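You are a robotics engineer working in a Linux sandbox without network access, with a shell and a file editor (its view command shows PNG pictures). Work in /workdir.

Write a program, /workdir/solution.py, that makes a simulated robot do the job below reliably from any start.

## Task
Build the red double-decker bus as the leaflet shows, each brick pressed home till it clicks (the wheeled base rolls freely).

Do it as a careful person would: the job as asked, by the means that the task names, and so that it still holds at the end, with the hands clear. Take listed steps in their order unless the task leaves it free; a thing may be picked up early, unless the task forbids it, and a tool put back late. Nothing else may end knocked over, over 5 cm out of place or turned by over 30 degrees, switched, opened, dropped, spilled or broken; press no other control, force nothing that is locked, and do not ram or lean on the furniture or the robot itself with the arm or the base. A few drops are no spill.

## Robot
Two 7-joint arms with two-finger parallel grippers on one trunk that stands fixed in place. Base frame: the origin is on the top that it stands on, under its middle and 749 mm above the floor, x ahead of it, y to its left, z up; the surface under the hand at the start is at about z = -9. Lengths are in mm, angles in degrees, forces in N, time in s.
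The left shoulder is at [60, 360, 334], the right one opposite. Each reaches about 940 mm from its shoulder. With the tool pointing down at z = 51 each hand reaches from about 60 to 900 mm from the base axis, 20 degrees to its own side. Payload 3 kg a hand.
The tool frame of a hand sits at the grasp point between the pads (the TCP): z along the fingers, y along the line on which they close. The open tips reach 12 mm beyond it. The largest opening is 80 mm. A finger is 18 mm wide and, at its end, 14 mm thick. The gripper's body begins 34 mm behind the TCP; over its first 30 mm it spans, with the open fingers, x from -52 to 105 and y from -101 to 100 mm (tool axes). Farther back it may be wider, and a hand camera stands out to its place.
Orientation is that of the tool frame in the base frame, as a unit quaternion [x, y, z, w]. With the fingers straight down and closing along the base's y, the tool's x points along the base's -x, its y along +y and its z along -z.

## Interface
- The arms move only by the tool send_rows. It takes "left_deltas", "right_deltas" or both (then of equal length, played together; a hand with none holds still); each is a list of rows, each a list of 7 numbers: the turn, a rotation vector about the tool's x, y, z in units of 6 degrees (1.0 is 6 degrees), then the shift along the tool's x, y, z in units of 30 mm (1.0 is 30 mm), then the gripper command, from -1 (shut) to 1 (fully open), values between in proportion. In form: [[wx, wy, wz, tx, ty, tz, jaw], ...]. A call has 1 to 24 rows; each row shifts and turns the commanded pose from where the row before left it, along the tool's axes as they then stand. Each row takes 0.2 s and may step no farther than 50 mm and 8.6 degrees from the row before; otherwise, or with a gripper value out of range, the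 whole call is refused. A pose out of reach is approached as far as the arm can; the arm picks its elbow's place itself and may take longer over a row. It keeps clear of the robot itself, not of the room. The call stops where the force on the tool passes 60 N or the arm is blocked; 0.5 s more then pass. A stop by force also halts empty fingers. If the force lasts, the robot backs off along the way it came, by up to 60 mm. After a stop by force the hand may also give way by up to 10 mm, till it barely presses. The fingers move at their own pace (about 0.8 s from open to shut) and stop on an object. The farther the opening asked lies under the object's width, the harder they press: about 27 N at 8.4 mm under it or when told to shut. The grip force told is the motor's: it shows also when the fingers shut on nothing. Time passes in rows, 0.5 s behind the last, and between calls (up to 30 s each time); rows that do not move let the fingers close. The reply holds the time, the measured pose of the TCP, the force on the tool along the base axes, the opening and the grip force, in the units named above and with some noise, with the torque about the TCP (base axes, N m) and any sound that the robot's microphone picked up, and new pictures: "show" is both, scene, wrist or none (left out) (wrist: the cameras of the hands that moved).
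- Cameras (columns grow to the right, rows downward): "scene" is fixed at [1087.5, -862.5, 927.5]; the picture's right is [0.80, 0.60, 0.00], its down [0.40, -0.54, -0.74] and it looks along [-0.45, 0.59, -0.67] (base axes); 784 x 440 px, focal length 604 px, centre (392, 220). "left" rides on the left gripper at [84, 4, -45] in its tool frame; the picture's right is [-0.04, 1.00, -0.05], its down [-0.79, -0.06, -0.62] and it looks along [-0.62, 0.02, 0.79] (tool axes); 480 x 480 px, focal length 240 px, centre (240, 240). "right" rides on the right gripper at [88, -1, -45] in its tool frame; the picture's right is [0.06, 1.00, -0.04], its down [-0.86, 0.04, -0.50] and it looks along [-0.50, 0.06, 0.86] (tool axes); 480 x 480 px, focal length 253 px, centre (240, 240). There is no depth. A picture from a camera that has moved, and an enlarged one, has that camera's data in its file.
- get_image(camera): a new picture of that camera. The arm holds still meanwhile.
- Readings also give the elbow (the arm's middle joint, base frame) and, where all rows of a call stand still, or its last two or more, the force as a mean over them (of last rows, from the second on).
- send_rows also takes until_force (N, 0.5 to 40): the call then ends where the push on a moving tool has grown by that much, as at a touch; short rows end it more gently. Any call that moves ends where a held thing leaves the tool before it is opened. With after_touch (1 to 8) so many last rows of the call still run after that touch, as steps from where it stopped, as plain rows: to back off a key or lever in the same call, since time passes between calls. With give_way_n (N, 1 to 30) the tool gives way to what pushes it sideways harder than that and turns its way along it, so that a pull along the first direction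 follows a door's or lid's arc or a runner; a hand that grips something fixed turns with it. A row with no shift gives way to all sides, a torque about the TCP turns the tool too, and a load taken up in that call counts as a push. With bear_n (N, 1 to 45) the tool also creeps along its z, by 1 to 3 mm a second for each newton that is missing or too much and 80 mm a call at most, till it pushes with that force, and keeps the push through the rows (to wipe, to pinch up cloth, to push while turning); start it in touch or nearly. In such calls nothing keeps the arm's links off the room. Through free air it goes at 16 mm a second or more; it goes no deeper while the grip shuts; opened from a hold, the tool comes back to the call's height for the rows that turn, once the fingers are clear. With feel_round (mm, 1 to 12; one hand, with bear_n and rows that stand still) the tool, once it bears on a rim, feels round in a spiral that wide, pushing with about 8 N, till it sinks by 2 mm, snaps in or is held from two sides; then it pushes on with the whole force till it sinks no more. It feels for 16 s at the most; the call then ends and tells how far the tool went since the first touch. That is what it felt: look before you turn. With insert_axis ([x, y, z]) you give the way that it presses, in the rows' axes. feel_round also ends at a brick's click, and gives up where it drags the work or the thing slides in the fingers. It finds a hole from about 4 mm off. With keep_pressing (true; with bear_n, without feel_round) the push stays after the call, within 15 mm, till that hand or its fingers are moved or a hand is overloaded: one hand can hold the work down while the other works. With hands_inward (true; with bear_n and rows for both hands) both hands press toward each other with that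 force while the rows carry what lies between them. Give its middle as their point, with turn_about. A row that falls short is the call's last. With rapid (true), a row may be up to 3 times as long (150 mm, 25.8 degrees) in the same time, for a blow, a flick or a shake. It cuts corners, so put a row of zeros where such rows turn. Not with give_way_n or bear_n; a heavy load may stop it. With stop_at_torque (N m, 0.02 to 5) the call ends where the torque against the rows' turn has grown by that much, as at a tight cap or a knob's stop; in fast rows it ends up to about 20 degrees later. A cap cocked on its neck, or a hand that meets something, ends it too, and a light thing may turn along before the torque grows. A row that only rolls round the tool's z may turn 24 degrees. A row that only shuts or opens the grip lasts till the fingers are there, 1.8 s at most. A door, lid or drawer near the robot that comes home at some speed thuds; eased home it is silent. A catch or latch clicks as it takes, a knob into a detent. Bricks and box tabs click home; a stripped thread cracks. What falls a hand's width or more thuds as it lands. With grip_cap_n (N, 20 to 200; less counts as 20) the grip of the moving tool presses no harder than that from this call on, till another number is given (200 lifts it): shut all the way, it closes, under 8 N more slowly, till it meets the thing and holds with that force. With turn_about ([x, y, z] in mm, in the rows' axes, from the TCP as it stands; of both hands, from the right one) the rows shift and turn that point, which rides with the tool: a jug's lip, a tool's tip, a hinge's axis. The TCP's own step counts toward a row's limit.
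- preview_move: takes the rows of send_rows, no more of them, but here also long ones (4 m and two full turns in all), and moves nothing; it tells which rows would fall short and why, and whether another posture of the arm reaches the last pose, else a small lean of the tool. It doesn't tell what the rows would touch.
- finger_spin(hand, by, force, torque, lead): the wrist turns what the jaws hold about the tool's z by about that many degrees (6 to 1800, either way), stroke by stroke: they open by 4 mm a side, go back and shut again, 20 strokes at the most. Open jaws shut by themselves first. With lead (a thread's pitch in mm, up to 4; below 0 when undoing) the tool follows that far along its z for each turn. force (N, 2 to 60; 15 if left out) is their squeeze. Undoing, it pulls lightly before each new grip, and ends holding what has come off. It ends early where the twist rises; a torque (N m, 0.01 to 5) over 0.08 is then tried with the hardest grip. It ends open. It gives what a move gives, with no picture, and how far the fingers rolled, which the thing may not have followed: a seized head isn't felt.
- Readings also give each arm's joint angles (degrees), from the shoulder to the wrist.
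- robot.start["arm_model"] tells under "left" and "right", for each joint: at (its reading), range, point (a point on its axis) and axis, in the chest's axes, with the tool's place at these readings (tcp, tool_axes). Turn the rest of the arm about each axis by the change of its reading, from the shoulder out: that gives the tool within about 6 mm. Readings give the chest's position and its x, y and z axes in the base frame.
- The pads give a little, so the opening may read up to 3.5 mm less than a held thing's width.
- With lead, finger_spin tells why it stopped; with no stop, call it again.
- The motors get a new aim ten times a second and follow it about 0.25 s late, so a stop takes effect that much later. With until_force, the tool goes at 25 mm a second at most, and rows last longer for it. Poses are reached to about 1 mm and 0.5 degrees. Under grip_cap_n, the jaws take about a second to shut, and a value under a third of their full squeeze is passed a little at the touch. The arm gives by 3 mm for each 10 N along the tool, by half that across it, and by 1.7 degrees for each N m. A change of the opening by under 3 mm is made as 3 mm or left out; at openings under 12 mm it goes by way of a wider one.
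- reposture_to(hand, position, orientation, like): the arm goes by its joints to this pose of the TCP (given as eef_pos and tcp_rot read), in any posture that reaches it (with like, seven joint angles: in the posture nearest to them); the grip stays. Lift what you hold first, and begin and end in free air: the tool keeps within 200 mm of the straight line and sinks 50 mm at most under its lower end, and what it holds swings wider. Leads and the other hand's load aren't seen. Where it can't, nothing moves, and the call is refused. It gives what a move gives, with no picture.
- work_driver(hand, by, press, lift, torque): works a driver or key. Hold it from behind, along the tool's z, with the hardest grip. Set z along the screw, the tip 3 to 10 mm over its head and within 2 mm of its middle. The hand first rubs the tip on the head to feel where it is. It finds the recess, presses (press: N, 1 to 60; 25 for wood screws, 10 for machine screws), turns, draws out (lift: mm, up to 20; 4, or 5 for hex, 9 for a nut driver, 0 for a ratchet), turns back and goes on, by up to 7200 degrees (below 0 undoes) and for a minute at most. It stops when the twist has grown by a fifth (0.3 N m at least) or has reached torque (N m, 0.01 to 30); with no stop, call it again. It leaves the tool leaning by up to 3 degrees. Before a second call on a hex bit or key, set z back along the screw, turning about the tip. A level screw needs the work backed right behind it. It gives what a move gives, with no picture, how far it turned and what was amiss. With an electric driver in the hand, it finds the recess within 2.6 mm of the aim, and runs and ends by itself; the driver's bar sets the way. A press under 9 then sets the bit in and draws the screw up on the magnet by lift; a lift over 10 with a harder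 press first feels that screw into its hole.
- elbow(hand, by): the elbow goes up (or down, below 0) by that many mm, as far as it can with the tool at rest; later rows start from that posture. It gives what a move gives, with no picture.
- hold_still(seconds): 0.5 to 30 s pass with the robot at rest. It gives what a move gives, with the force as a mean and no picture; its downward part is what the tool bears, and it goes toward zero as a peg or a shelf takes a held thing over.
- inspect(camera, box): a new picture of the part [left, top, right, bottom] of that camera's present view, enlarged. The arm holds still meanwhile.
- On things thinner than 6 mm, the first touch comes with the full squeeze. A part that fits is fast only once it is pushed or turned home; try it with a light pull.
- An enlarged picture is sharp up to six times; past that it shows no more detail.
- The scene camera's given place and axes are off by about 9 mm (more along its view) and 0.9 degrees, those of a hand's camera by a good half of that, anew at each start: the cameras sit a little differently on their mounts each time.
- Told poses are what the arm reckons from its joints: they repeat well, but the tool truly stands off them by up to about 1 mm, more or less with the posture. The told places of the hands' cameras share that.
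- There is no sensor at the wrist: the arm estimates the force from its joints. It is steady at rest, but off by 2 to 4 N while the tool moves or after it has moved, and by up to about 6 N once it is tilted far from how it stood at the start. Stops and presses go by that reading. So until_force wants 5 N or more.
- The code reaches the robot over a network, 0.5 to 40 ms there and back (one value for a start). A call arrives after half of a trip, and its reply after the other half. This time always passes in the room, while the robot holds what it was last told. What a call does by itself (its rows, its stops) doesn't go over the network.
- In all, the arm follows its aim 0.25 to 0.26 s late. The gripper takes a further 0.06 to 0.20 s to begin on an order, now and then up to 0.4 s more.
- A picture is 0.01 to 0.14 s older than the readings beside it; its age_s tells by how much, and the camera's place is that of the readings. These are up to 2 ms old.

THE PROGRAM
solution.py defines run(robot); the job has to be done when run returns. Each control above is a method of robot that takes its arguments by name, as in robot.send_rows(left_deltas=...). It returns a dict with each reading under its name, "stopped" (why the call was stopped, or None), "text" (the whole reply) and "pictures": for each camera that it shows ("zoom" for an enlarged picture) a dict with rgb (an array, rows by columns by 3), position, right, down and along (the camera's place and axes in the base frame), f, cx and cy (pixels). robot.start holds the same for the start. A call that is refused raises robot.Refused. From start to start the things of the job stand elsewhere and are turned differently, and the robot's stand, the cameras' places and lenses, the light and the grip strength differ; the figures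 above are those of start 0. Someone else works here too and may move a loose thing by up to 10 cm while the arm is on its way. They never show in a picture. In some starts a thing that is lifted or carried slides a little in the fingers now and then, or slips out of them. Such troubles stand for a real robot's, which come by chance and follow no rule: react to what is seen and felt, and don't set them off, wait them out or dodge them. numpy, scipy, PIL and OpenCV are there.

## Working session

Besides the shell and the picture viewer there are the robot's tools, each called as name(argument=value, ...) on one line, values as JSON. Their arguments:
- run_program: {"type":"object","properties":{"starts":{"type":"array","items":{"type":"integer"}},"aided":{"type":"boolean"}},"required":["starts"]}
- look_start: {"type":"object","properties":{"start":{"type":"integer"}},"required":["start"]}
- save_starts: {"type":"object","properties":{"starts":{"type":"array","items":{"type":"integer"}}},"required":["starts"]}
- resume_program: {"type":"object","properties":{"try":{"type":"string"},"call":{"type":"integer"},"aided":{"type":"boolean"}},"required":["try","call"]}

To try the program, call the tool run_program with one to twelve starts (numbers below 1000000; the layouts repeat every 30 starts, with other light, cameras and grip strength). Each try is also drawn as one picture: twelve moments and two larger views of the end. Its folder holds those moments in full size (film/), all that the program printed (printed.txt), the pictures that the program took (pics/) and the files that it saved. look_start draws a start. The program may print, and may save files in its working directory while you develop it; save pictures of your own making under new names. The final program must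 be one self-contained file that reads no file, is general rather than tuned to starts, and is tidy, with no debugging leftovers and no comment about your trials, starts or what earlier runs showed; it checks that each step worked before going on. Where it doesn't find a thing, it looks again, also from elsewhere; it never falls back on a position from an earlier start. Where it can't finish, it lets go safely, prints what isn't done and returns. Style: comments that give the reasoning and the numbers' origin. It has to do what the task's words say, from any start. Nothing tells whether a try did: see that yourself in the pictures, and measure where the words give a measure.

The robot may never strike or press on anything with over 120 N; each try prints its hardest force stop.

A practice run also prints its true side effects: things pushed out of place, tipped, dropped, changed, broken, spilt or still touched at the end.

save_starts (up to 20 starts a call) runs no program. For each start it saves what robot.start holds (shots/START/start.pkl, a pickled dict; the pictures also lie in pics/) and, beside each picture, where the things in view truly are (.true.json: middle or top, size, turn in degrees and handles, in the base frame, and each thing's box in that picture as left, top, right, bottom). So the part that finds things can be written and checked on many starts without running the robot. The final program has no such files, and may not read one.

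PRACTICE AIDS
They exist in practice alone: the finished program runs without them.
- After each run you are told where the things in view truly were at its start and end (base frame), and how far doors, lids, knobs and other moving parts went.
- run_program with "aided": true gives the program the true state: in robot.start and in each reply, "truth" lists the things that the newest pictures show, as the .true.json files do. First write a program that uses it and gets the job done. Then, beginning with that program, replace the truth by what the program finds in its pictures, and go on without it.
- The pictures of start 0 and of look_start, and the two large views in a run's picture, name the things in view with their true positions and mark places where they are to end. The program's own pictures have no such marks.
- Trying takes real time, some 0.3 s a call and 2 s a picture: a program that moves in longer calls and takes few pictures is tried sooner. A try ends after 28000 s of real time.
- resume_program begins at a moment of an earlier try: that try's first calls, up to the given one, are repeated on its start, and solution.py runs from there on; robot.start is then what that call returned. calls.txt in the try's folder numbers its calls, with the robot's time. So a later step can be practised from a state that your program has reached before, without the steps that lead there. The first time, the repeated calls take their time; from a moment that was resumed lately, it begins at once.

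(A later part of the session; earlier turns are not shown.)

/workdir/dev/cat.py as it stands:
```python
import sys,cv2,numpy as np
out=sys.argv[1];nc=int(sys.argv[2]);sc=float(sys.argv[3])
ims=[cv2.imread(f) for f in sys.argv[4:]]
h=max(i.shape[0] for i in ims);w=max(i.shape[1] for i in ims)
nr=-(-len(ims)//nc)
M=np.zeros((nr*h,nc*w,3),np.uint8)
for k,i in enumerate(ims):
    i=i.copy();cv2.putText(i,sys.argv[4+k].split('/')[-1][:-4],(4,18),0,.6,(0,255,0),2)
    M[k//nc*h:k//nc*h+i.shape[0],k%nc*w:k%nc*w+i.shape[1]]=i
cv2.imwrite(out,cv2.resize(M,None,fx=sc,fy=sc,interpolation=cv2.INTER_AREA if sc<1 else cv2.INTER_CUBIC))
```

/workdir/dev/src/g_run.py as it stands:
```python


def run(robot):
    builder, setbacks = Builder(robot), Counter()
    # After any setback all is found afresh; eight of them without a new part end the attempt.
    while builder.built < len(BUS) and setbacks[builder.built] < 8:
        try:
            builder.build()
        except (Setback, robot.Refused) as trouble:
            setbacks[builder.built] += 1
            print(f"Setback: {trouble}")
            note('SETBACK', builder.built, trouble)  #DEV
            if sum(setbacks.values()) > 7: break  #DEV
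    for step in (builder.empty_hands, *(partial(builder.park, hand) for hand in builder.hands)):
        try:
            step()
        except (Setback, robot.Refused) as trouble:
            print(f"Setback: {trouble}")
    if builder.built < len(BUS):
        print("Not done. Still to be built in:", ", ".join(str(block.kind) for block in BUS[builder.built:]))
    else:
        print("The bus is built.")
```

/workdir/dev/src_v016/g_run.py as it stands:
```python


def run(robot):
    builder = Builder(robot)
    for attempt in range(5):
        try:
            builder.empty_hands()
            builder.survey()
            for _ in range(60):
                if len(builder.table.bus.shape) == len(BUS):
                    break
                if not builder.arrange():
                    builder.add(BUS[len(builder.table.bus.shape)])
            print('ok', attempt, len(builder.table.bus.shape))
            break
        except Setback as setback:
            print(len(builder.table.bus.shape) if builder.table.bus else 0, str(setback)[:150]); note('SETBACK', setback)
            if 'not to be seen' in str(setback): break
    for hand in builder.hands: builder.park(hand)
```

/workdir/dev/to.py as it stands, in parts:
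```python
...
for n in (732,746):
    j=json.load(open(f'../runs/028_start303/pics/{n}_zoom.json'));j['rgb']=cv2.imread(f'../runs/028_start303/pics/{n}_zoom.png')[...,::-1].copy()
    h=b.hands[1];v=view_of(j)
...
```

```bash
cd /workdir; ls runs/039_start6015 runs/039_start6015/film; cp solution.py dev/final_039.py; cd dev; python cat.py o.png 6 0.6 $(for d in ../runs/039_start*; do ls $d/pics/*.png | sort -V | tail -1; done)
```

```text
runs/039_start6015:
calls.txt
film
film.png
pics
printed.txt
solution.py

runs/039_start6015/film:
00_0s.png
01_58s.png
02_84s.png
03_148s.png
04_245s.png
05_360s.png
06_446s.png
07_613s.png
08_849s.png
09_1105s.png
10_1232s.png
11_1418s.png
```

View /workdir/dev/o.png

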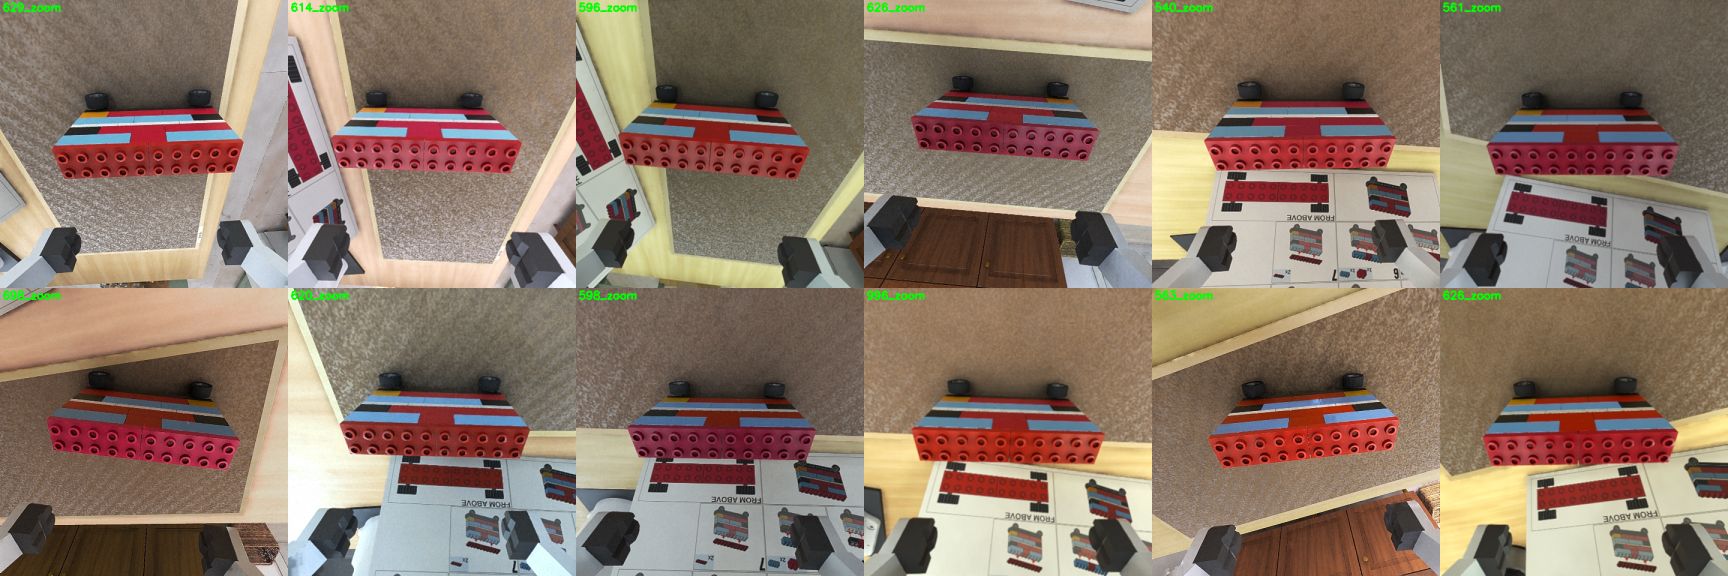

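View /workdir/runs/039_start6015/film.png

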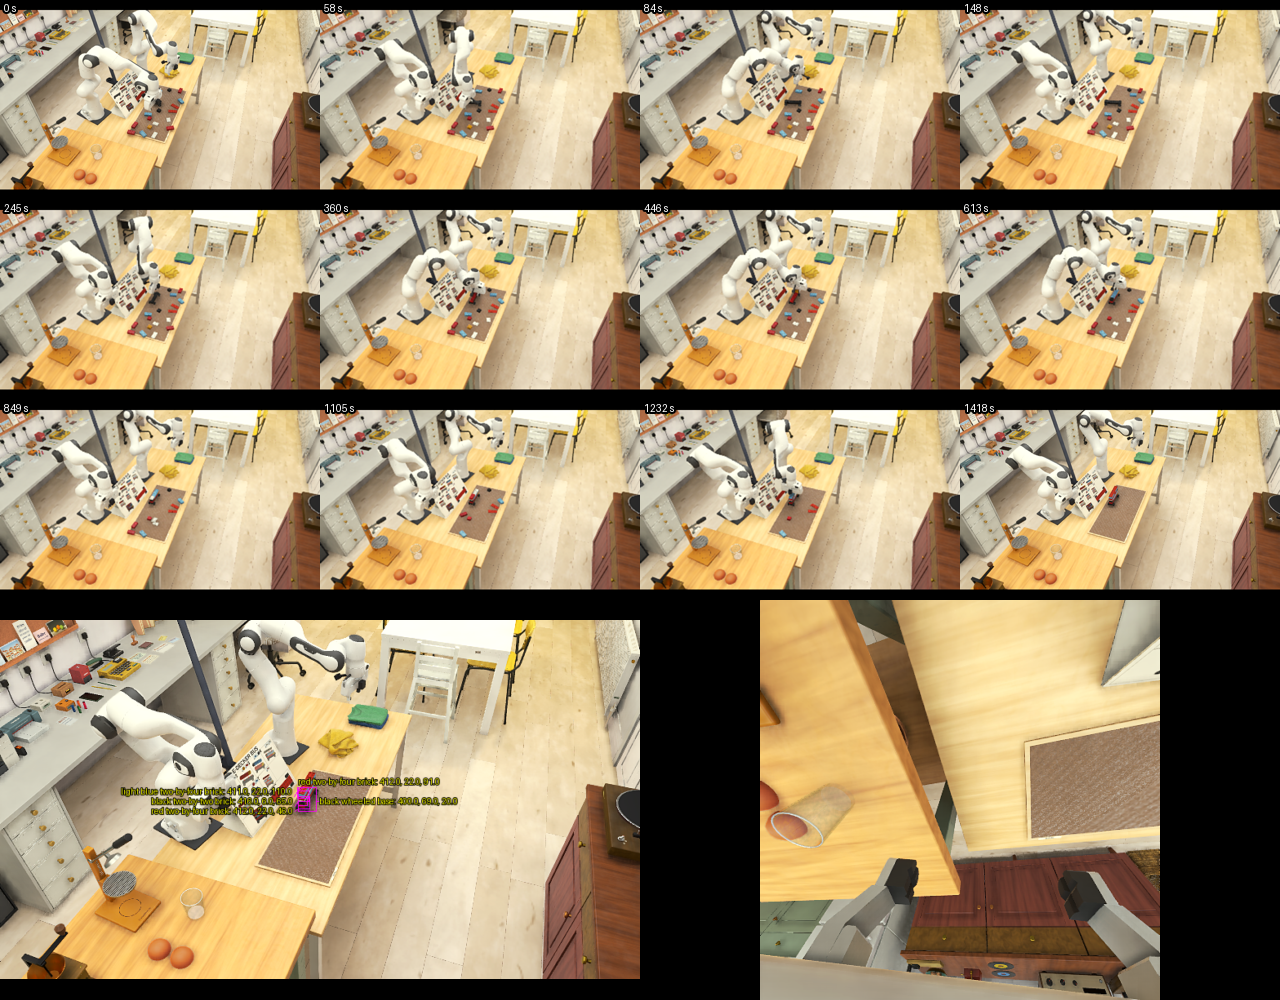

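```bash
cd /workdir/dev; cat > chk039.py <<'E'
import numpy as np
D={
6000:"574 -42 18 175|R4 622 -46 88|R4 622 -46 43|Y 510 -37 43|K 510 -37 88|B 526 -38 62|B 622 -46 107|W3 518 -37 75|W4 574 -42 75|W3 630 -47 75|R4 558 -41 88|R4 558 -41 43|K 638 -47 62|B 590 -43 62|R2 574 -42 107|B 526 -38 107",
6003:"452 48 21 167|R4 499 37 46|R4 436 52 91|Y 390 63 46|K 390 63 91|B 405 59 66|B 499 37 110|W3 506 35 78|W4 452 48 78|W3 397 61 78|R4 499 37 91|R4 436 52 46|K 514 33 66|B 405 59 110|R2 452 48 110|B 468 44 66",
6005:"440 152 24 -169|R4 425 149 95|R4 488 161 95|Y 378 140 50|K 378 140 95|B 488 161 114|B 393 143 114|W3 495 162 82|W4 440 152 82|W3 385 142 82|R4 488 161 50|R4 425 149 50|K 503 164 69|B 393 143 69|R2 440 152 114|B 456 155 69",
6006:"473 141 24 85|R4 474 157 95|R4 468 94 50|Y 479 205 50|K 479 205 95|B 471 126 69|B 477 189 69|W3 478 197 82|W4 473 141 82|W3 468 86 82|R4 468 94 95|R4 474 157 50|K 467 78 69|B 468 94 114|R2 473 141 114|B 477 189 114",
6007:"466 78 24 85|R4 461 30 95|R4 461 30 50|Y 471 142 50|K 471 142 95|B 464 62 69|B 469 126 114|W3 461 22 82|W4 465 78 82|W3 470 134 82|R4 467 94 95|R4 467 94 50|K 460 14 69|B 461 30 114|R2 465 78 114|B 470 126 69",
6008:"469 128 21 94|R4 472 80 47|R4 468 144 92|Y 464 192 47|K 473 65 66|B 470 112 66|B 472 80 111|W3 465 184 79|W4 469 128 79|W3 473 72 79|R4 468 144 47|R4 472 80 92|K 464 192 92|B 465 176 111|R2 469 128 111|B 465 176 66",
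6011:"412 202 23 81|R4 404 155 93|R4 415 218 93|Y 422 265 48|K 422 265 93|B 420 249 67|B 420 249 112|W3 421 257 80|W4 412 202 80|W3 403 147 80|R4 415 218 48|R4 405 155 48|K 402 139 67|B 404 155 112|R2 412 202 112|B 410 186 67",
6013:"413 183 21 82|R4 406 135 91|R4 415 199 91|Y 421 246 47|K 421 246 92|B 419 230 66|B 406 135 111|W3 420 238 79|W4 412 183 79|W3 405 127 79|R4 406 135 47|R4 415 199 47|K 404 119 66|B 419 230 111|R2 412 183 111|B 410 167 66",
6014:"366 88 25 -90|R4 367 40 96|R4 366 104 96|Y 366 152 51|K 366 152 96|B 366 72 70|B 366 136 115|W3 367 32 83|W4 366 88 83|W3 366 144 83|R4 367 40 51|R4 366 104 51|K 367 24 70|B 366 136 70|R2 366 88 115|B 366 40 115",
6015:"400 69 20 -76|R4 396 84 46|R4 396 84 91|Y 385 131 46|K 416 6 65|B 411 22 110|B 388 115 110|W3 387 123 78|W4 400 69 78|W3 414 14 78|R4 412 22 46|R4 412 22 91|K 385 131 90|B 389 115 65|R2 400 68 110|B 404 53 65",
6016:"482 36 20 -114|R4 488 51 45|R4 462 -8 90|Y 508 95 45|K 508 95 90|B 462 -8 109|B 475 22 65|W3 505 87 77|W4 482 36 77|W3 459 -15 77|R4 488 51 90|R4 462 -8 45|K 456 -22 65|B 501 80 65|R2 482 36 109|B 501 80 109",
6017:"448 -179 23 -91|R4 448 -163 94|R4 448 -227 94|Y 449 -115 49|K 449 -115 94|B 449 -131 68|B 449 -131 113|W3 449 -123 81|W4 448 -179 81|W3 447 -235 81|R4 448 -227 49|R4 448 -163 49|K 447 -243 68|B 447 -227 113|R2 448 -179 113|B 448 -195 68"}
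W=[('R4',-48,25.6),('R4',16,25.6),('Y',64,25.6),('K',-64,44.8),('B',-16,44.8),('B',48,44.8),('W3',-56,57.6),('W4',0,57.6),('W3',56,57.6),('R4',-48,70.4),('R4',16,70.4),('K',64,70.4),('B',-48,89.6),('R2',0,89.6),('B',48,89.6)]
for s,t in D.items():
    b,*ps=t.split('|'); b=np.array(b.split(),float); ps=[(p.split()[0],np.array(p.split()[1:],float)-b[:3]) for p in ps]
    u=np.array([np.cos(np.radians(b[3])),np.sin(np.radians(b[3])),0])
    if dict(ps)['Y']@u<0:u=-u
    err=[min(np.linalg.norm(p-(x*u+[0,0,z])) for n,p in ps if n==k) for k,x,z in W]
    print(s,round(max(err),1))
E
python chk039.py; cat ../runs/039_start6015/printed.txt; sed -n 1060,1320p ../solution.py >/dev/null; cat src/f_job.py src/g_run.py | grep -v '#DEV$' | sed -n 1,330p
```

```text
6000 1.0
6003 0.9
6005 1.1
6006 1.3
6007 1.3
6008 1.0
6011 1.0
6013 1.2
6014 1.2
6015 1.1
6016 0.9
6017 1.0
Setback: the black 2x10 base slipped out of the fingers
Setback: the black 2x10 base slipped out of the fingers
Setback: the red 2x4 brick slipped out of the fingers
Setback: the yellow 2x2 brick isn't where it was
Setback: the white 2x4 plate slipped out of the fingers
Setback: the white 2x3 plate sticks to the bus where it doesn't belong
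Setback: the white 2x3 plate isn't where it was
Setback: the red 2x4 brick slipped out of the fingers
The bus is built.


# ---------------------------------------------------------------- the job
TOUCH = 7.0            # the force reading wanders by up to 4 N while the arm moves
HARDEST_PRESS = 48.0   # a push fit takes up to 42 N, and the arm stops itself at 60 N
STANDOFF = LOOSE_HEIGHT + 12   # from this high above its place, a part clears its neighbour's studs
# Under a light push, a part that is in line sinks about 1 mm over the studs' bevels.
ENTERED = STUD_HEIGHT - 0.65


class Builder:
    def __init__(self, robot):
        self.hands = [Hand(robot, side) for side in ("left", "right")]
        # The task gives the table at about z = -9, which puts the mat's top at about 0.
        mat, _ = find_mat([view_of(picture) for picture in robot.start["pictures"].values()], 0.0)
        self.table = Table(self.hands, mat)
        self.shots = []      # the last photographs: hand, plain view, enlarged view
        self.targets = []    # for each check of a camera: the hand, and the place of the part used
        self.sited = False   # whether a place for building has been chosen
        self.site = None     # that place, while the bus has yet to be brought there

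    @property
    def built(self):
        """How many blocks of the bus are in place, the base included."""
        return len(self.table.bus.shape) if self.table.bus else 0

    def build(self):
        """Takes stock and builds on until the bus is whole."""
        self.empty_hands()
        self.survey()
        self.finish_last_part()
        for _ in range(3 * len(BUS)):
            if self.built == len(BUS):
                return
            if not self.arrange():
                self.add(BUS[self.built])
        raise Setback("the parts can't be laid out so that each can be taken")

    # ------------------------------------------------------------ moving
    def nearest_hand(self, point):
        return min(self.hands, key=lambda hand: np.linalg.norm(point - hand.shoulder))

    def park(self, hand):
        """Takes the hand aside, out of the other one's way and out of its pictures."""
        rest = pointing_down([400, 490 * hand.outward, 380], 0)
        if np.linalg.norm(hand.pose[:3, 3] - rest[:3, 3]) > 30:
            self.travel(hand, rest, alone=True)

    def travel(self, hand, goal, alone=False):
        """Takes the hand to the goal through free air; the other one makes way first."""
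        if not alone:
            self.park(next(other for other in self.hands if other is not hand))
        why = hand.follow(self.table.route(hand, goal))
        miss = twist_between(hand.pose, goal)
        if why or np.linalg.norm(miss[:3]) > 10 or np.linalg.norm(miss[3:]) > 4:
            hand.follow([])   # a lost load only shows once the fingers have closed
            raise Setback(f"the {hand.side} hand didn't get where it was sent ({why or 'out of reach'})")

    def go_and_look(self, hand, goal):
        """Takes the empty hand to a viewpoint well above everything, with the arm in its upright posture."""
        if abs(hand.reading("joint angles")[2]) > 90:
            # An arm that is wound this far only unwinds calmly where its upper arm stands vertical.
            self.travel(hand, pointing_down(hand.shoulder + [560, 0, 20], 0))
            hand.straighten()
        self.travel(hand, goal)
        hand.straighten()

    def lower(self, hand, *poses):
        """Moves slowly through the poses unless something is touched. Returns by how much it stays too high."""
        if hand.follow(poses, pace=5, rest=0, until_force=TOUCH):
            hand.follow([])
        return hand.pose[2, 3] - poses[-1][2, 3]

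    # ------------------------------------------------------------ looking
    def photograph(self, stray):
        """Pictures from high above each half of the mat; stray moves the viewpoints by up to so many mm."""
        self.shots = []
        for side in (1, -1):
            spot = place(self.table.mat.pose, [20, 150 * side, 445] + RANDOM.uniform(-stray, stray, 3) * [0.5, 1, 0])
            poses = np.array([pointing_down(spot - [back, 0, 0], heading(self.table.mat.pose[:, 0]), 20)
                              for back in range(0, 300, 20)])
            hand = self.nearest_hand(spot)
            self.go_and_look(hand, poses[hand.reaches(poses, 20).argmax()])
            self.shots.append((hand, *hand.panorama(self.table.mat.grown([45 + stray, 45 + stray, 0]))))

    def interpret(self, thorough=False):
        """Finds mat, leaflet, bus and loose parts in the last photographs; if thorough, tumbled parts too."""
        table = self.table
        wide, sharp = ([shot[0].corrected(shot[column]) for shot in self.shots] for column in (1, 2))
        table.mat, _ = find_mat(wide, table.level)
        table.board, _ = find_board(wide, table.mat)
        begun = table.bus is not None and len(table.bus.shape) > 1
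        if begun:
            self.find_bus(sharp)
        for view, plain in zip(sharp, wide):
            plain.blockers += [table.board]
            view.blockers += [table.board] + (table.bus.boxes() if begun else [])
        things = recognise(sharp, wide, table.mat, FORMS if begun else (BASE, *FORMS))
        if not begun:
            table.bus = next((thing for thing in things if thing.kind == BASE), None)
        table.parts = []
        for thing in things:
            self.register(thing)
        if thorough and table.bus:
            # Long parts first, since a short one also fits the end of a long one.
            for kind in sorted(self.missing().elements(), key=lambda kind: -kind.studs):
                self.register(hunt(sharp, wide, table.mat, [table.bus, *table.parts], kind))

    def register(self, part):
        # The set has no spare parts, so one too many is a chance likeness.
        if part and self.missing()[part.kind]:
            bed = self.table.bed_of(part)
            self.table.parts.append(part if bed is None else part.at(levelled(part.pose, bed)))

    def find_bus(self, views):
        """Looks for the begun bus where it was last seen, and failing that everywhere."""
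        table, bus = self.table, self.table.bus
        spread, doubt = [2, 2, 0, 0, 0, 1.5], [99, 99, 1.5, 3, 3, 30]
        found = best_of(locate(view, bus.at(levelled(bus.pose, table.level)), spread, doubt, 300) for view in views)
        if found.mark < 0.6:
            # It may also stand askew, with wheels off the mat.
            spread, doubt = [2, 2, 1, 3, 1, 1.5], [99, 99, 4, 9, 3, 30]
            for view in views:
                rough = best_of([found] + [match(view, bus.at(pose), spread, doubt, 150)
                                           for pose in bus_guesses(view, table.mat, bus.shape)])
                either_way = [twisted(rough.pose, [0, 0, 0, 0, 0, about]) for about in (0, 180)]
                found = best_of([found] + [locate(view, bus.at(pose), spread, doubt, 500) for pose in either_way])
        if not found.good:
            raise Setback("the bus isn't to be seen")
        bus.pose = found.pose

    def come_above(self, hand, thing, yaw):
        """Brings the thing into close view, along yaw or against it where there is room and nothing hides it."""
        point = thing.summit()
        away = unit((point - hand.shoulder) * [1, 1, 0])
        poses = np.array([pointing_down(point + height * UP, yaw + aside)
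                          for height in (80, 130) for aside in (0, 180, -90, 90)]
                         + [pointing_down(point + 130 * UP + shift * away, heading(away), 20) for shift in (80, -120)])
        points = thing.body().grid(8)
        hidden = [sum(box.hides(points, eye).mean() for box in self.table.boxes(thing)) > 0.4
                  for eye in (poses @ hand.mount)[:, :3, 3]]
        order = np.lexsort([abs(hand.roll(poses) - hand.roll(hand.pose[None])), np.arange(len(poses)) // 2, hidden])
        free = self.table.admits(hand, poses[order], FULL_OPENING, [box.grown(15) for box in self.table.boxes()], 5)
        if not free.any():
            raise Setback(f"the {hand.side} hand has no room for a close look")
        self.go_and_look(hand, poses[order][free.argmax()])

    def look_at(self, hand, thing, margin):
        """An enlarged view of the thing, in which all else counts as being in the way."""
        view = hand.look(thing.hull().grown(margin))
        view.blockers += self.table.boxes(thing)
        return view

    def examine(self, hand, thing, yaw=None):
        """Brings the thing's pose up to date from a close view along yaw, or else from its side. Returns that view."""
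        self.come_above(hand, thing, heading(thing.pose[:, 1]) if yaw is None else yaw)
        view = self.look_at(hand, thing, 14)
        found = locate(view, thing, [3, 3, 2, 4, 4, 2], [20, 20, 4, 15, 15, 20], 800)
        if not found.good or tilt_of(inverse(thing.pose) @ found.pose) > 25:
            raise Setback(f"the {thing.kind} isn't where it was")
        thing.pose = found.pose
        return view

    def calibrate(self, hand):
        """Finds how the camera truly sits on the hand, from four views of one part that have to agree."""
        table, options = self.table, []
        for rank, part in enumerate(table.parts):
            bearing = heading(part.foot - hand.shoulder)
            poses = np.array([pointing_down(part.foot + height * UP, bearing - hand.outward * yaw, lean)
                              for yaw, height, lean in ((40, 200, 0), (-50, 130, 0), (40, 110, 25), (130, 130, 0))])
            if inset(table.mat, part.foot) > 35 and table.admits(hand, poses, FULL_OPENING, [], 20).all():
                distance = np.linalg.norm((part.foot - hand.shoulder)[:2])
                # Before the cameras are checked, only the colour is sure to tell a brick from a plate.
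                doubtful = {"blue": 0, "yellow": 1, "white": 2, "black": 2, "red": 3}[part.kind.colour]
                used = sum(inset(part.hull(), spot) > 0 for other, spot in self.targets if other is hand)
                cost = abs(distance - 560) / 30 + rank + 10 * doubtful + 25 * used
                options.append((cost, part, poses))
        if not options:
            raise Setback(f"no part lies where the {hand.side} camera can be checked on it")
        _, part, poses = min(options, key=lambda option: option[0])
        self.targets.append((hand, part.foot))
        crown, sightings = crown_of(part.shape), []

        def misfit(twists):
            mount, truth = twisted(hand.told_mount, twists[:6]), twisted(part.pose @ crown, twists[6:])
            misses = [weight @ twist_between(truth, tool @ mount @ seen) for tool, seen, weight in sightings]
            return np.concatenate([twists[:6] / [5, 5, 5, 0.5, 0.5, 0.5], *misses])   # the told mount's stated error

        for number, pose in enumerate(poses):
            self.go_and_look(hand, pose)
            spread = 8 if number < 2 else 3
            view = hand.look(part.hull().grown(3 * spread))
            found = locate(view, part, [spread, spread, spread / 2, 2, 2, 2], [30, 30, 15, 5, 5, 10])
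            if found.mark < 0.68:
                raise Setback(f"the {part.kind} isn't clearly to be seen where it was")
            # The arm's own errors, 0.3 mm and 0.08 degrees, add to those of the fit.
            weight = np.linalg.inv(np.linalg.cholesky(found.covariance + np.diag([0.3] * 3 + [0.08] * 3) ** 2))
            sightings.append((view.camera @ inverse(hand.mount), inverse(view.camera) @ found.pose @ crown, weight))
            result = least_squares(misfit, np.zeros(12))
            hand.mount = twisted(hand.told_mount, result.x[:6])
            part.pose = twisted(part.pose @ crown, result.x[6:]) @ inverse(crown)
        if abs(result.fun[6:]).max() > 4.5:
            hand.mount = hand.told_mount
            raise Setback(f"the {hand.side} camera's views of the {part.kind} disagree")
        hand.calibrated = True
        table.mat.pose[2, 3] = part.foot[2]

    def missing(self):
        return Counter(block.kind for block in BUS[self.built:]) - Counter(part.kind for part in self.table.parts)

    def survey(self):
        """Finds everything afresh, looking from other places while something is missing."""
        for stray in (0, 60, 100):
            self.photograph(stray)
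            if not all(hand.calibrated for hand in self.hands):
                self.interpret()
                for hand in self.hands:
                    if not hand.calibrated:
                        self.calibrate(hand)
            self.interpret(thorough=stray > 0)
            if not self.missing():
                break
        if self.built < 2 and (self.missing().total() > 2 or not self.built):
            # With so much amiss before anything is built, a camera's check may have gone wrong.
            self.forget_calibration()
            raise Setback("not to be seen: " + ", ".join(map(str, self.missing().elements())))
        if tilt_of(self.table.bus.pose) > 2:
            self.examine(self.nearest_hand(self.table.bus.foot), self.table.bus)

    def forget_calibration(self):
        self.table.mat.pose[2, 3] = 0
        for hand in self.hands:
            hand.mount, hand.calibrated = hand.told_mount, False


    # ------------------------------------------------------------ handling
    def pick(self, thing, plain):
        """Takes the thing up and returns the hand that holds it; None if a close look changes the plan."""
        table = self.table
        hand, grip = table.takes(thing, plain, self.hands)[0]
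        view = self.examine(hand, thing, heading(-grip.pose[:, 0]))
        if thing is not table.bus and tilt_of(thing.pose) < 45:
            actual = identify(view, thing)
            if actual is not thing:
                thing.shape, thing.pose = actual.shape, actual.pose
                return None
        if table.bed_of(thing) is not None:
            pose = levelled(thing.pose, thing.foot[2])
            table.shift_heights(thing.foot[2] - table.bed_of(thing))
            thing.pose = pose
        takes = table.takes(thing, plain, [hand])
        if not takes:
            return None
        grip = takes[0][1]
        hand.opening = grip.opening
        # A last look from just above: someone may have moved the thing in the meantime.
        hover = max(thing.summit()[2], table.level + LOOSE_HEIGHT) + TIP + 10
        # The fingers come down along the thing's sides, which slant if it lies askew.
        across = unit(grip.pose[:3, 1] * [1, 1, 0])
        aside = frame(BRICK * (resting(thing)[0][:3, 2] @ across) * across)
        self.travel(hand, aside @ raised(grip.pose, hover - grip.pose[2, 3]))
        found = match(self.look_at(hand, thing, 5), thing, [1, 1, 0.5, 1, 1, 1], [5, 5, 1, 2, 2, 5], 200)
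        change = twist_between(thing.pose, found.pose)
        if not found.good or abs(change[:3]).max() > 3 or abs(change[3:]).max() > 4:
            raise Setback(f"the {thing.kind} isn't where it was")
        goal = frame([*(found.pose - thing.pose)[:2, 3], 0]) @ grip.pose
        thing.pose = found.pose
        # A plate is so thin that the ground beside it has to be felt.
        probe = 4.0 * (thing.kind.height == PLATE and tilt_of(thing.pose) < 45)
        short = self.lower(hand, aside @ raised(goal, BRICK),
                           *(raised(goal, height) for height in np.arange(2, -probe - 1, -2))) - probe
        if short > 2:
            raise Setback(f"the fingers met something beside the {thing.kind}")
        if probe:
            hand.follow([raised(goal, max(short + SOLE_GAP, -1))])
        hand.set_opening(0)
        if not -4 < hand.reading("opening") - grip.span < 3:
            raise Setback(f"the fingers didn't close on the {thing.kind}")
        # The pads have turned the thing square to them about the tool's z, and centred it between them.
        pose = inverse(hand.pose) @ thing.pose
        if thing.kind.studs == 2 and abs(pose[1, 0]) > 0.5:
            pose = twisted(pose, [0, 0, 0, 0, 0, 90])
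        closing = np.round(pose[1, :3])
        pose = frame(axes=turn(0, 0, 90 - heading(pose[:3, :3] @ closing))) @ pose
        pose[1, 3] += place(inverse(pose), (TIP - 5) * UP) @ closing
        hand.load = thing.at(pose)
        if thing in table.parts:
            table.parts.remove(thing)
        return hand

    def check_load(self, hand):
        """Measures how the held thing sits in the fingers."""
        load = hand.load
        view = hand.look(load.at(hand.pose @ load.pose).hull().grown(4))
        tool = view.camera @ inverse(hand.mount)
        held = load.at(tool @ load.pose)
        # The flat pads leave it free only to slide along them and to swing about the line between them.
        closing = abs(load.pose[1, :3])
        freedom = np.r_[1 - closing, closing]
        found = match(view, held, 0.4 + freedom, 0.4 + 5 * freedom, 200)
        if found.mark < 0.7:
            found = best_of([found, locate(view, held, 0.6 + 5 * freedom, 0.6 + 15 * freedom)])
        if not found.good:
            # What was taken at a slant may also have rolled.
            found = locate(view, held, [3, 3, 3, 6, 6, 6], [9, 9, 9, 15, 15, 15])
        if not found.good:
            raise Setback(f"the {load.kind} isn't to be seen in the fingers")
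        load.pose = inverse(tool) @ found.pose

    def let_go(self, hand):
        hand.load = None
        hand.set_opening(hand.reading("opening") + 2 * FINGER_PLAY)

    def leave_on_bus(self, hand):
        """Lets go, and opens wide if there is room: a part may cling to a pad until that moves well away."""
        table = self.table
        self.let_go(hand)
        if clearance(hand.pose[None], fingers(FULL_OPENING), [table.board, *table.boxes(table.bus)])[0] > 3:
            hand.set_opening(FULL_OPENING)

    def put_down(self, hand, pose, anyhow=False):
        """Sets the held thing on the mat at the pose. Returns it, or None if it had to be left to topple there."""
        tipped = release(hand, hand.load)[0]
        goal = pose @ tipped @ inverse(hand.load.pose)
        # A hand that has to lean far travels upright, and only then swings in under its wrist.
        under_wrist = np.r_[place(goal, -WRIST_BACK / 2 * UP)[:2], self.table.level + 130]
        upright = [pointing_down(under_wrist, heading(goal[:, 1]) - 90)] * int(tilt_of(goal) < 140)
        for waypoint in upright + [raised(goal, LOOSE_HEIGHT + 10)]:
            self.travel(hand, waypoint)
        short = self.lower(hand, raised(goal, 1), raised(goal, -0.5))
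```

```bash
cd /workdir/dev; cat src/f_job.py src/g_run.py | grep -v '#DEV$' | sed -n 331,700p
```

```text
        if short > PLATE + STUD_HEIGHT - 1.5 and not anyhow:   # the lowest thing that could lie there
            raise Setback(f"the {hand.load.kind} met something as it was put down")
        thing = hand.load.at(levelled(hand.pose @ hand.load.pose, self.table.level))
        self.let_go(hand)
        for waypoint in upright:
            self.travel(hand, waypoint)
        return thing if tilt_of(tipped) < 15 else None

    def move_part(self, part, obstacles):
        """Lays the part flat at a place where it can be taken for building in spite of the obstacles."""
        hand = self.pick(part, plain=False)
        if hand:
            if resting(part)[0][2, 3] > self.table.level + DECK - 3 and not self.comes_free(hand):
                self.leave_on_bus(hand)
                raise Setback(f"the {part.kind} sticks to the bus where it doesn't belong")
            self.travel(hand, raised(hand.pose, STANDOFF))
            self.check_load(hand)
            if self.missing():
                obstacles = obstacles + [part.hull().grown(40)]   # a missing part may have lain under it
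            part = self.put_down(hand, self.table.spot_for(hand, obstacles))
            if part:
                self.table.parts.append(part)
            else:
                self.survey()

    def move_bus(self, site):
        table = self.table
        hand = self.pick(table.bus, plain=False)
        if hand:
            table.carried, table.bus.pose = table.bus, hand.pose @ hand.load.pose
            self.travel(hand, raised(hand.pose, STANDOFF))
            self.check_load(hand)
            sites = np.array([site, site @ frame(axes=turn(0, 0, 180))])
            tools = sites @ inverse(hand.load.pose)
            cost = abs(hand.roll(tools) - hand.roll(hand.pose[None])) + 360 * ~hand.reaches(tools)
            self.put_down(hand, sites[cost.argmin()])
            table.bus.pose, table.carried, self.site = sites[cost.argmin()], None, None
            self.examine(hand, table.bus)

    def arrange(self):
        """Moves one thing so that the bus stands well and leaves room to take each part. False if nothing needs it."""
        table, bus = self.table, self.table.bus
        stands_well = tilt_of(bus.pose) < BUS_ASKEW and table.suit_building(bus.pose[None], 0)[0]
        if self.site is None and not (self.sited and stands_well):
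            self.site, self.sited = table.best_site(self.stuck()), True
            if np.allclose(self.site, bus.pose):
                self.site = None
        # Before the first part goes on, some room is spared for the bus to roll while it is built.
        spare = 4.0 * (len(bus.shape) == 1)
        whole = Thing(BUS, bus.pose if self.site is None else self.site)
        finished = [box.grown([2 * spare, 0, 0]) for box in whole.boxes()]
        shunned = [box.grown(spare) for box in finished]
        awkward = [part for part in table.parts
                   if not table.takes(part, True, self.hands, table.boxes(part, bus) + shunned)
                   or clearance(frame()[None], part.boxes(), finished)[0] < spare + 3]
        for part in sorted(awkward, key=lambda part: -part.summit()[2] * (table.bed_of(part) is None)):
            if table.takes(part, False, self.hands):
                self.move_part(part, table.boxes(part) + finished)
                return True
        if self.site is not None and table.takes(bus, False, self.hands) \
                and clearance(frame()[None], finished, table.boxes(bus))[0] > 0:
            self.move_bus(self.site)
            return True
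        if not awkward and self.site is None:
            return False
        # What has to move is hemmed in: clear away its nearest neighbour, or else the bus.
        hemmed = (awkward + [bus])[0]
        gaps = {part: clearance(frame()[None], part.boxes(), hemmed.boxes())[0]
                for part in table.parts if part is not hemmed}
        for part in sorted(gaps, key=gaps.get):
            if gaps[part] < 24 and table.takes(part, False, self.hands):
                self.move_part(part, table.boxes(part) + finished + [hemmed.hull().grown(15)])
                return True
        if self.site is None and self.stuck():
            self.sited = False
            return True
        raise Setback(f"there is no room to take the {hemmed.kind}")

    def stuck(self):
        """The parts that can't be taken in any way until the bus is moved."""
        table = self.table
        return [part for part in table.parts if inset(table.bus.hull(), part.foot) > -110
                and not table.takes(part, False, self.hands)
                and table.takes(part, False, self.hands, table.boxes(part, table.bus))]

    # ------------------------------------------------------------ building
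    def press(self, hand, home, patience):
        """Pushes down from just above contact until the part clicks, which puts the TCP at about home.

        Returns whether the part went onto the studs, and leaves the hand at rest where it got to.
        A part that merely stands on the studs is pressed with patience newtons at most: if it
        slipped in under the full force, it would strike home hard.

        The arm gives by about 0.5 mm for each newton, and as it gives, the tool also swerves
        away from the shoulder by a third of that. Each step allows for this and mends what
        is left, yielding 0.15 mm for each newton of sideways force so as not to fight the studs."""
        unloaded, inward = hand.reading("wrist_force"), unit((hand.shoulder - home) * [1, 1, 0])
        lead, force, entered, clicked = np.zeros(3), np.zeros(3), False, False
        entry, clicks = home[2] + ENTERED, hand.clicks
        # Where the tool gets beyond home without a click, a held part is sliding in the fingers.
        deepest = home[2] - (1.5 if hand.load else 5)
        while not clicked and force[2] < (HARDEST_PRESS if entered else patience) and hand.pose[2, 3] > deepest:
            before = hand.pose[:3, 3]
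            step = 0.8 * (home - before + 0.15 * force) * [1, 1, 0] + 2.4 * (0.3 * inward * (force[2] > 3) - UP)
            why = hand.follow([frame(step) @ hand.aim], rest=0)
            lead += step - (hand.pose[:3, 3] - before)
            force = hand.reading("wrist_force") - unloaded
            if force[2] > 5:
                entry = max(entry, hand.pose[2, 3] - 1)
            entered, clicked = hand.pose[2, 3] < entry, hand.clicks > clicks
            if why:
                return entered or clicked
        hand.follow([frame(-lead) @ hand.aim], pace=5)
        return entered or hand.clicks > clicks

    def seating(self, hand, block):
        """The tool pose that puts the held part in the block's place."""
        seats = [self.table.bus.pose @ frame([block.x, 0, block.z], turn(0, 0, yaw)) for yaw in (0, 180)]
        tools = np.array(seats) @ inverse(hand.load.pose)
        # With the camera over the bus's middle, more of the bus is in view.
        outside = np.linalg.norm((tools @ hand.mount)[:, :2, 3] - self.table.bus.foot[:2], axis=1)
        return tools[(outside + abs(hand.roll(tools)) / 5 + 999 * ~hand.reaches(tools)).argmin()]

    def sight_bus(self, hand):
        """Measures the bus from where the part hangs over it. False if it has moved since it was last seen."""
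        bus, view = self.table.bus, self.view_past_load(hand)
        level, doubt = (bus.foot[2], 2) if hand.bus_level is None else (hand.bus_level, 0.6)
        found = match(view, bus.at(levelled(bus.pose, level)),
                      [1, 1, 0.5, 0, 0, 0.5], [9, 9, doubt, 0.2, 0.2, 0.5], 200)
        change = twist_between(bus.pose @ crown_of(bus.shape), found.pose @ crown_of(bus.shape))
        if not found.good or abs(change[:3]).max() > 4:
            return False
        bus.pose, hand.bus_level = found.pose, found.pose[2, 3]
        return True

    def view_past_load(self, hand):
        pose, low, high = self.table.bus.body()
        view = hand.look(Box(pose, np.r_[low[:2], high[2] - 2 * LOOSE_HEIGHT], high).grown(3))
        view.blockers += [hand.load.at(view.camera @ inverse(hand.mount) @ hand.load.pose).hull().grown(0.5)]
        return view

    def line_up(self, hand, block):
        """Holds the part above its place, and returns the tool pose that seats it as measured from there."""
        for _ in range(4):
            self.travel(hand, raised(self.seating(hand, block), STANDOFF))
            self.check_load(hand)
            if not self.sight_bus(hand):
                self.examine(hand, self.table.bus)
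                continue
            goal = self.seating(hand, block)
            if np.linalg.norm(twist_between(hand.pose, raised(goal, STANDOFF))) < 8:
                return goal
        raise Setback(f"the {block.kind} can't be lined up with the bus")

    def comes_free(self, hand):
        """Lifts the held part off the studs. If the bus comes up with it, sets both down again."""
        bus, down, lift = self.table.bus, hand.pose, 6.5
        hand.follow([raised(down, lift)], pace=2)
        view = self.view_past_load(hand)
        found = best_of([match(view, bus, [1.5, 1.5, 0.5, 0, 0, 1], [9, 9, 2, 1, 1, 3], 300),
                         match(view, bus.at(raised(bus.pose, lift)), [1, 1, 1.5, 1, 2, 1], [2, 2, 3, 3, 5, 3], 300)])
        if not found.good or (found.pose @ inverse(bus.pose) @ down)[2, 3] < down[2, 3] + lift / 2:
            return True
        self.lower(hand, down)
        return False

    def approach(self, hand, goal, aside):
        """Brings the held part to just above its studs, coming down aside of them. False if it meets something."""
        beside = frame(aside) @ goal
        if self.lower(hand, raised(beside, STANDOFF - 5), raised(beside, STUD_HEIGHT + 6.5)) > 1.5:
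            return False
        # A touch would set the bus rolling, so a poor landing is repeated while still in the air.
        for tolerance in np.linspace(0.3, 0.5, 6):
            hand.follow([raised(goal, STUD_HEIGHT + 4.5), raised(goal, STUD_HEIGHT + 1.7)])
            if np.linalg.norm((hand.pose - goal)[:2, 3]) < tolerance:
                break
        return True

    def fit(self, hand, block):
        """Sets the held part on its studs and presses it. The fingers stay shut."""
        bus = self.table.bus
        # The studs take a part that is up to about 0.8 mm off. After two misses, feel round for them.
        for shift in ((0, 0), (0, 0), (0.6, 0), (-0.6, 0), (0, 0.6), (0, -0.6), (0, 0)):
            goal = self.line_up(hand, block)
            # Parts lie only 0.4 mm apart, so it comes down beside its neighbour and closes up just above the studs.
            away = bus.pose[:3, 0] * (bus.shape[-1].z == block.z)
            goal = frame(bus.pose[:3, :2] @ shift + 0.15 * away) @ goal
            if self.approach(hand, goal, 2.2 * away):
                entered = self.press(hand, goal[:3, 3], patience=23)
                if entered or not self.comes_free(hand) and self.sight_bus(hand):
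                    return
            # The bus may have rolled on by whole studs, which only a view of all of it shows.
            self.examine(hand, bus)
        raise Setback(f"the {block.kind} won't go onto its studs")

    def add(self, block):
        """Builds one part into the bus."""
        table, bus = self.table, self.table.bus
        part = min((part for part in table.parts if part.kind == block.kind),
                   key=lambda part: -inset(bus.hull(), part.foot), default=None)
        if part is None:
            raise Setback(f"no {block.kind} is to be seen")
        hand = self.pick(part, plain=True)
        if hand:
            for each in self.hands:
                each.clicks = 0
            self.fit(hand, block)
            self.leave_on_bus(hand)
            self.secure(hand, block)

    def finish_last_part(self):
        """Presses the next part home if a setback has left it lying in its place."""
        table, block = self.table, BUS[self.built]
        seat = place(table.bus.pose, [block.x, 0, block.z + STUD_HEIGHT / 2])
        for part in table.parts:
            askew = wrap(heading(part.pose[:, 0]) - heading(table.bus.pose[:, 0]), 90 if part.kind.studs == 2 else 180)
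            if part.kind == block.kind and np.linalg.norm(part.foot - seat) < 5 and abs(askew) < 6:
                table.parts.remove(part)
                self.secure(self.nearest_hand(seat), block)
                return

    def secure(self, hand, block):
        """Checks by eye and ear that the part in the block's place is home, and presses it again if it isn't."""
        bus, home = self.table.bus, False
        bus.shape += (block,)
        try:
            for presses in range(3):
                part, off = self.off_seat(hand)
                clicked = sum(each.clicks for each in self.hands) > 0
                in_line = np.linalg.norm(off[:2]) < (4 if clicked else 2)
                # A part that is flush after two more full presses is home even if its click went unheard.
                home = in_line and off[2] < 2 and (clicked or presses == 2)
                if home:
                    return
                if not in_line or presses and not clicked and off[2] > ENTERED:
                    self.table.parts.append(part)   # it has missed its studs, and will be taken off again
                    return
                self.press_with_fingertips(hand, off[2])
            raise Setback(f"the {block.kind} didn't click home")
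        finally:
            if not home:
                bus.shape = bus.shape[:-1]

    def off_seat(self, hand):
        """The newest part as seen from the side, and the twist by which it is off its place."""
        bus = self.table.bus
        *older, block = bus.shape
        view, seat = self.examine(hand, bus), frame([block.x, 0, block.z])
        part = Thing((Block(block.kind),), bus.pose @ seat)
        # The studs of the parts behind it in its layer mustn't be taken for its own.
        _, low, high = part.hull().grown(1.5)
        view.blockers.append(Box(part.pose, low - [BASE.length, 0, 0], np.r_[low[0], high[1:]]))
        found = locate(view, part, [1, 1, 2, 2, 2, 1], [9] * 6, 300)
        if not found.good:
            raise Setback(f"the {block.kind} isn't in its place")
        # A part that is off its place has drawn the fit of the whole bus along with it.
        view.blockers[-1] = part.at(found.pose).hull()
        rest = locate(view, Thing(tuple(older), standing(bus.pose, self.table.level)),
                      [2, 2, 1, 0, 0, 1], [9, 9, 3, 1, 1, 3], 400)
        if rest.good:
            bus.pose = rest.pose
        return part.at(found.pose), twist_between(bus.pose @ seat, found.pose)

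    def press_with_fingertips(self, hand, proud):
        """Presses on the newest part from above, for when it slides in the grip before it clicks."""
        bus, block = self.table.bus, self.table.bus.shape[-1]
        spot = [block.x, 0, block.top + STUD_HEIGHT + TIP]
        homes = np.array([standing(bus.pose, bus.foot[2]) @ pointing_down(spot, yaw) for yaw in (0, 180)])
        home = homes[abs(hand.roll(homes)).argmin()]
        hand.set_opening(0)
        self.travel(hand, raised(home, 15))
        self.lower(hand, raised(home, max(proud, 0) + 2.5))
        self.press(hand, home[:3, 3], patience=32)

    def empty_hands(self):
        """Puts down whatever is still held, away from where things went wrong, and opens the fingers."""
        table = self.table
        for hand in self.hands:
            if hand.load:
                spot = table.bus.pose if table.carried else table.spot_for(hand, table.boxes(), beyond=130)
                self.put_down(hand, spot, anyhow=True)
            elif hand.opening == 0:
                self.let_go(hand)
        table.carried = None


def run(robot):
    builder, setbacks = Builder(robot), Counter()
    # After any setback all is found afresh; eight of them without a new part end the attempt.
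    while builder.built < len(BUS) and setbacks[builder.built] < 8:
        try:
            builder.build()
        except (Setback, robot.Refused) as trouble:
            setbacks[builder.built] += 1
            print(f"Setback: {trouble}")
    for step in (builder.empty_hands, *(partial(builder.park, hand) for hand in builder.hands)):
        try:
            step()
        except (Setback, robot.Refused) as trouble:
            print(f"Setback: {trouble}")
    if builder.built < len(BUS):
        print("Not done. Still to be built in:", ", ".join(str(block.kind) for block in BUS[builder.built:]))
    else:
        print("The bus is built.")
```

```bash
cd /workdir; grep -v "send_rows$\|inspect$\|get_image$\|reposture_to$" runs/039_start6008/calls.txt | head; grep -n get_image runs/039_start6015/calls.txt; ls runs/039_start6015/pics | grep -v zoom | grep png | tr '\n' ' '; echo; ls runs/039_start6015/pics | grep png | sort -V | tr '\n' ' ' | sed 's/_zoom.png//g'
```

```text
3:3 7.3 s get_image
12:12 14.9 s get_image
65:65 144.7 s get_image
74:74 152.1 s get_image
93:93 192.4 s get_image
102:102 199.8 s get_image
135:135 262.8 s get_image
144:144 270.2 s get_image
224:224 394.5 s get_image
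235:235 404.9 s get_image
447:447 690.1 s get_image
456:456 697.5 s get_image
465:465 716.6 s get_image
480:480 725.8 s get_image
506:506 779.6 s get_image
515:515 787.0 s get_image
524:524 807.1 s get_image
536:536 814.5 s get_image
552:552 860.2 s get_image
561:561 867.6 s get_image
571:571 888.2 s get_image
585:585 895.5 s get_image
725:725 1109.7 s get_image
735:735 1118.3 s get_image
000_left.png 000_right.png 000_scene.png 004_left.png 014_right.png 080_left.png 090_right.png 112_left.png 121_right.png 158_left.png 167_right.png 253_left.png 265_right.png 487_left.png 496_right.png 505_left.png 521_right.png 548_left.png 557_right.png 567_left.png 579_right.png 596_left.png 605_right.png 615_left.png 630_right.png 774_left.png 784_right.png 
000_left.png 000_right.png 000_scene.png 004_left.png 005 006 007 008 009 010 014_right.png 015 016 017 018 019 020 026 028 031 035 043 046 048 052 057 060 064 071 073 080_left.png 081 082 083 084 085 086 090_right.png 091 092 093 094 095 096 101 103 112_left.png 113 114 115 116 117 118 121_right.png 122 123 124 125 126 127 132 134 139 147 149 151 158_left.png 159 160 161 162 163 164 167_right.png 168 169 170 171 172 173 178 180 184 191 193 197 198 214 218 220 224 225 242 246 249 253_left.png 254 255 256 257 258 259 265_right.png 266 267 268 269 270 271 273 276 280 281 298 300 302 303 318 320 322 326 327 341 346 348 352 353 369 372 374 375 395 398 400 405 406 427 442 445 448 454 455 472 475 477 487_left.png 488 489 490 491 492 493 496_right.png 497 498 499 500 501 502 505_left.png 506 507 508 509 510 511 512 513 514 515 516 521_right.png 522 523 524 525 526 527 528 529 530 531 532 536 538 543 548_left.png 549 550 551 552 553 554 557_right.png 558 559 560 561 562 563 567_left.png 568 569 570 571 572 573 574 575 576 579_right.png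 580 581 582 583 584 585 586 587 591 593 596_left.png 597 598 599 600 601 602 605_right.png 606 607 608 609 610 611 615_left.png 616 617 618 619 620 621 622 623 624 625 626 630_right.png 631 632 633 634 635 636 637 639 641 647 654 656 660 666 668 674 675 692 694 696 702 703 721 735 737 739 743 744 759 763 765 774_left.png 775 776 777 778 779 780 784_right.png 785 786 787 788 789 790 792 794 798 799 817 823 825 829 830 846 848 851 855 856 874 878 880 884 885 897 900 902 906 907 924 927 930 935 936 952 969 971 973 979 980 996 
```

```bash
cd /workdir/dev; P=../runs/039_start6015/pics; python cat.py o.png 5 0.7 $P/472_zoom.png $P/477_zoom.png $P/487_left.png $P/536_zoom.png $P/538_zoom.png $P/543_zoom.png $P/548_left.png $P/591_zoom.png $P/593_zoom.png $P/596_left.png $P/639_zoom.png $P/641_zoom.png $P/647_zoom.png $P/654_zoom.png $P/660_zoom.png; sed -n 436,447p ../runs/039_start6015/calls.txt; sed -n 492,506p ../runs/039_start6015/calls.txt
```

```text
436 672.3 s inspect
437 674.0 s send_rows
438 674.0 s inspect
439 676.8 s send_rows
440 677.5 s send_rows
441 678.5 s send_rows
442 679.6 s send_rows
443 681.6 s send_rows
444 682.7 s send_rows
445 686.6 s send_rows
446 690.1 s send_rows
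447 690.1 s get_image
492 760.2 s send_rows
493 764.5 s send_rows
494 764.5 s inspect
495 766.6 s send_rows
496 766.6 s inspect
497 768.8 s send_rows
498 769.7 s send_rows
499 771.0 s send_rows
500 772.5 s send_rows
501 772.5 s inspect
502 773.6 s send_rows
503 774.8 s send_rows
504 776.1 s send_rows
505 779.6 s send_rows
506 779.6 s get_image
```

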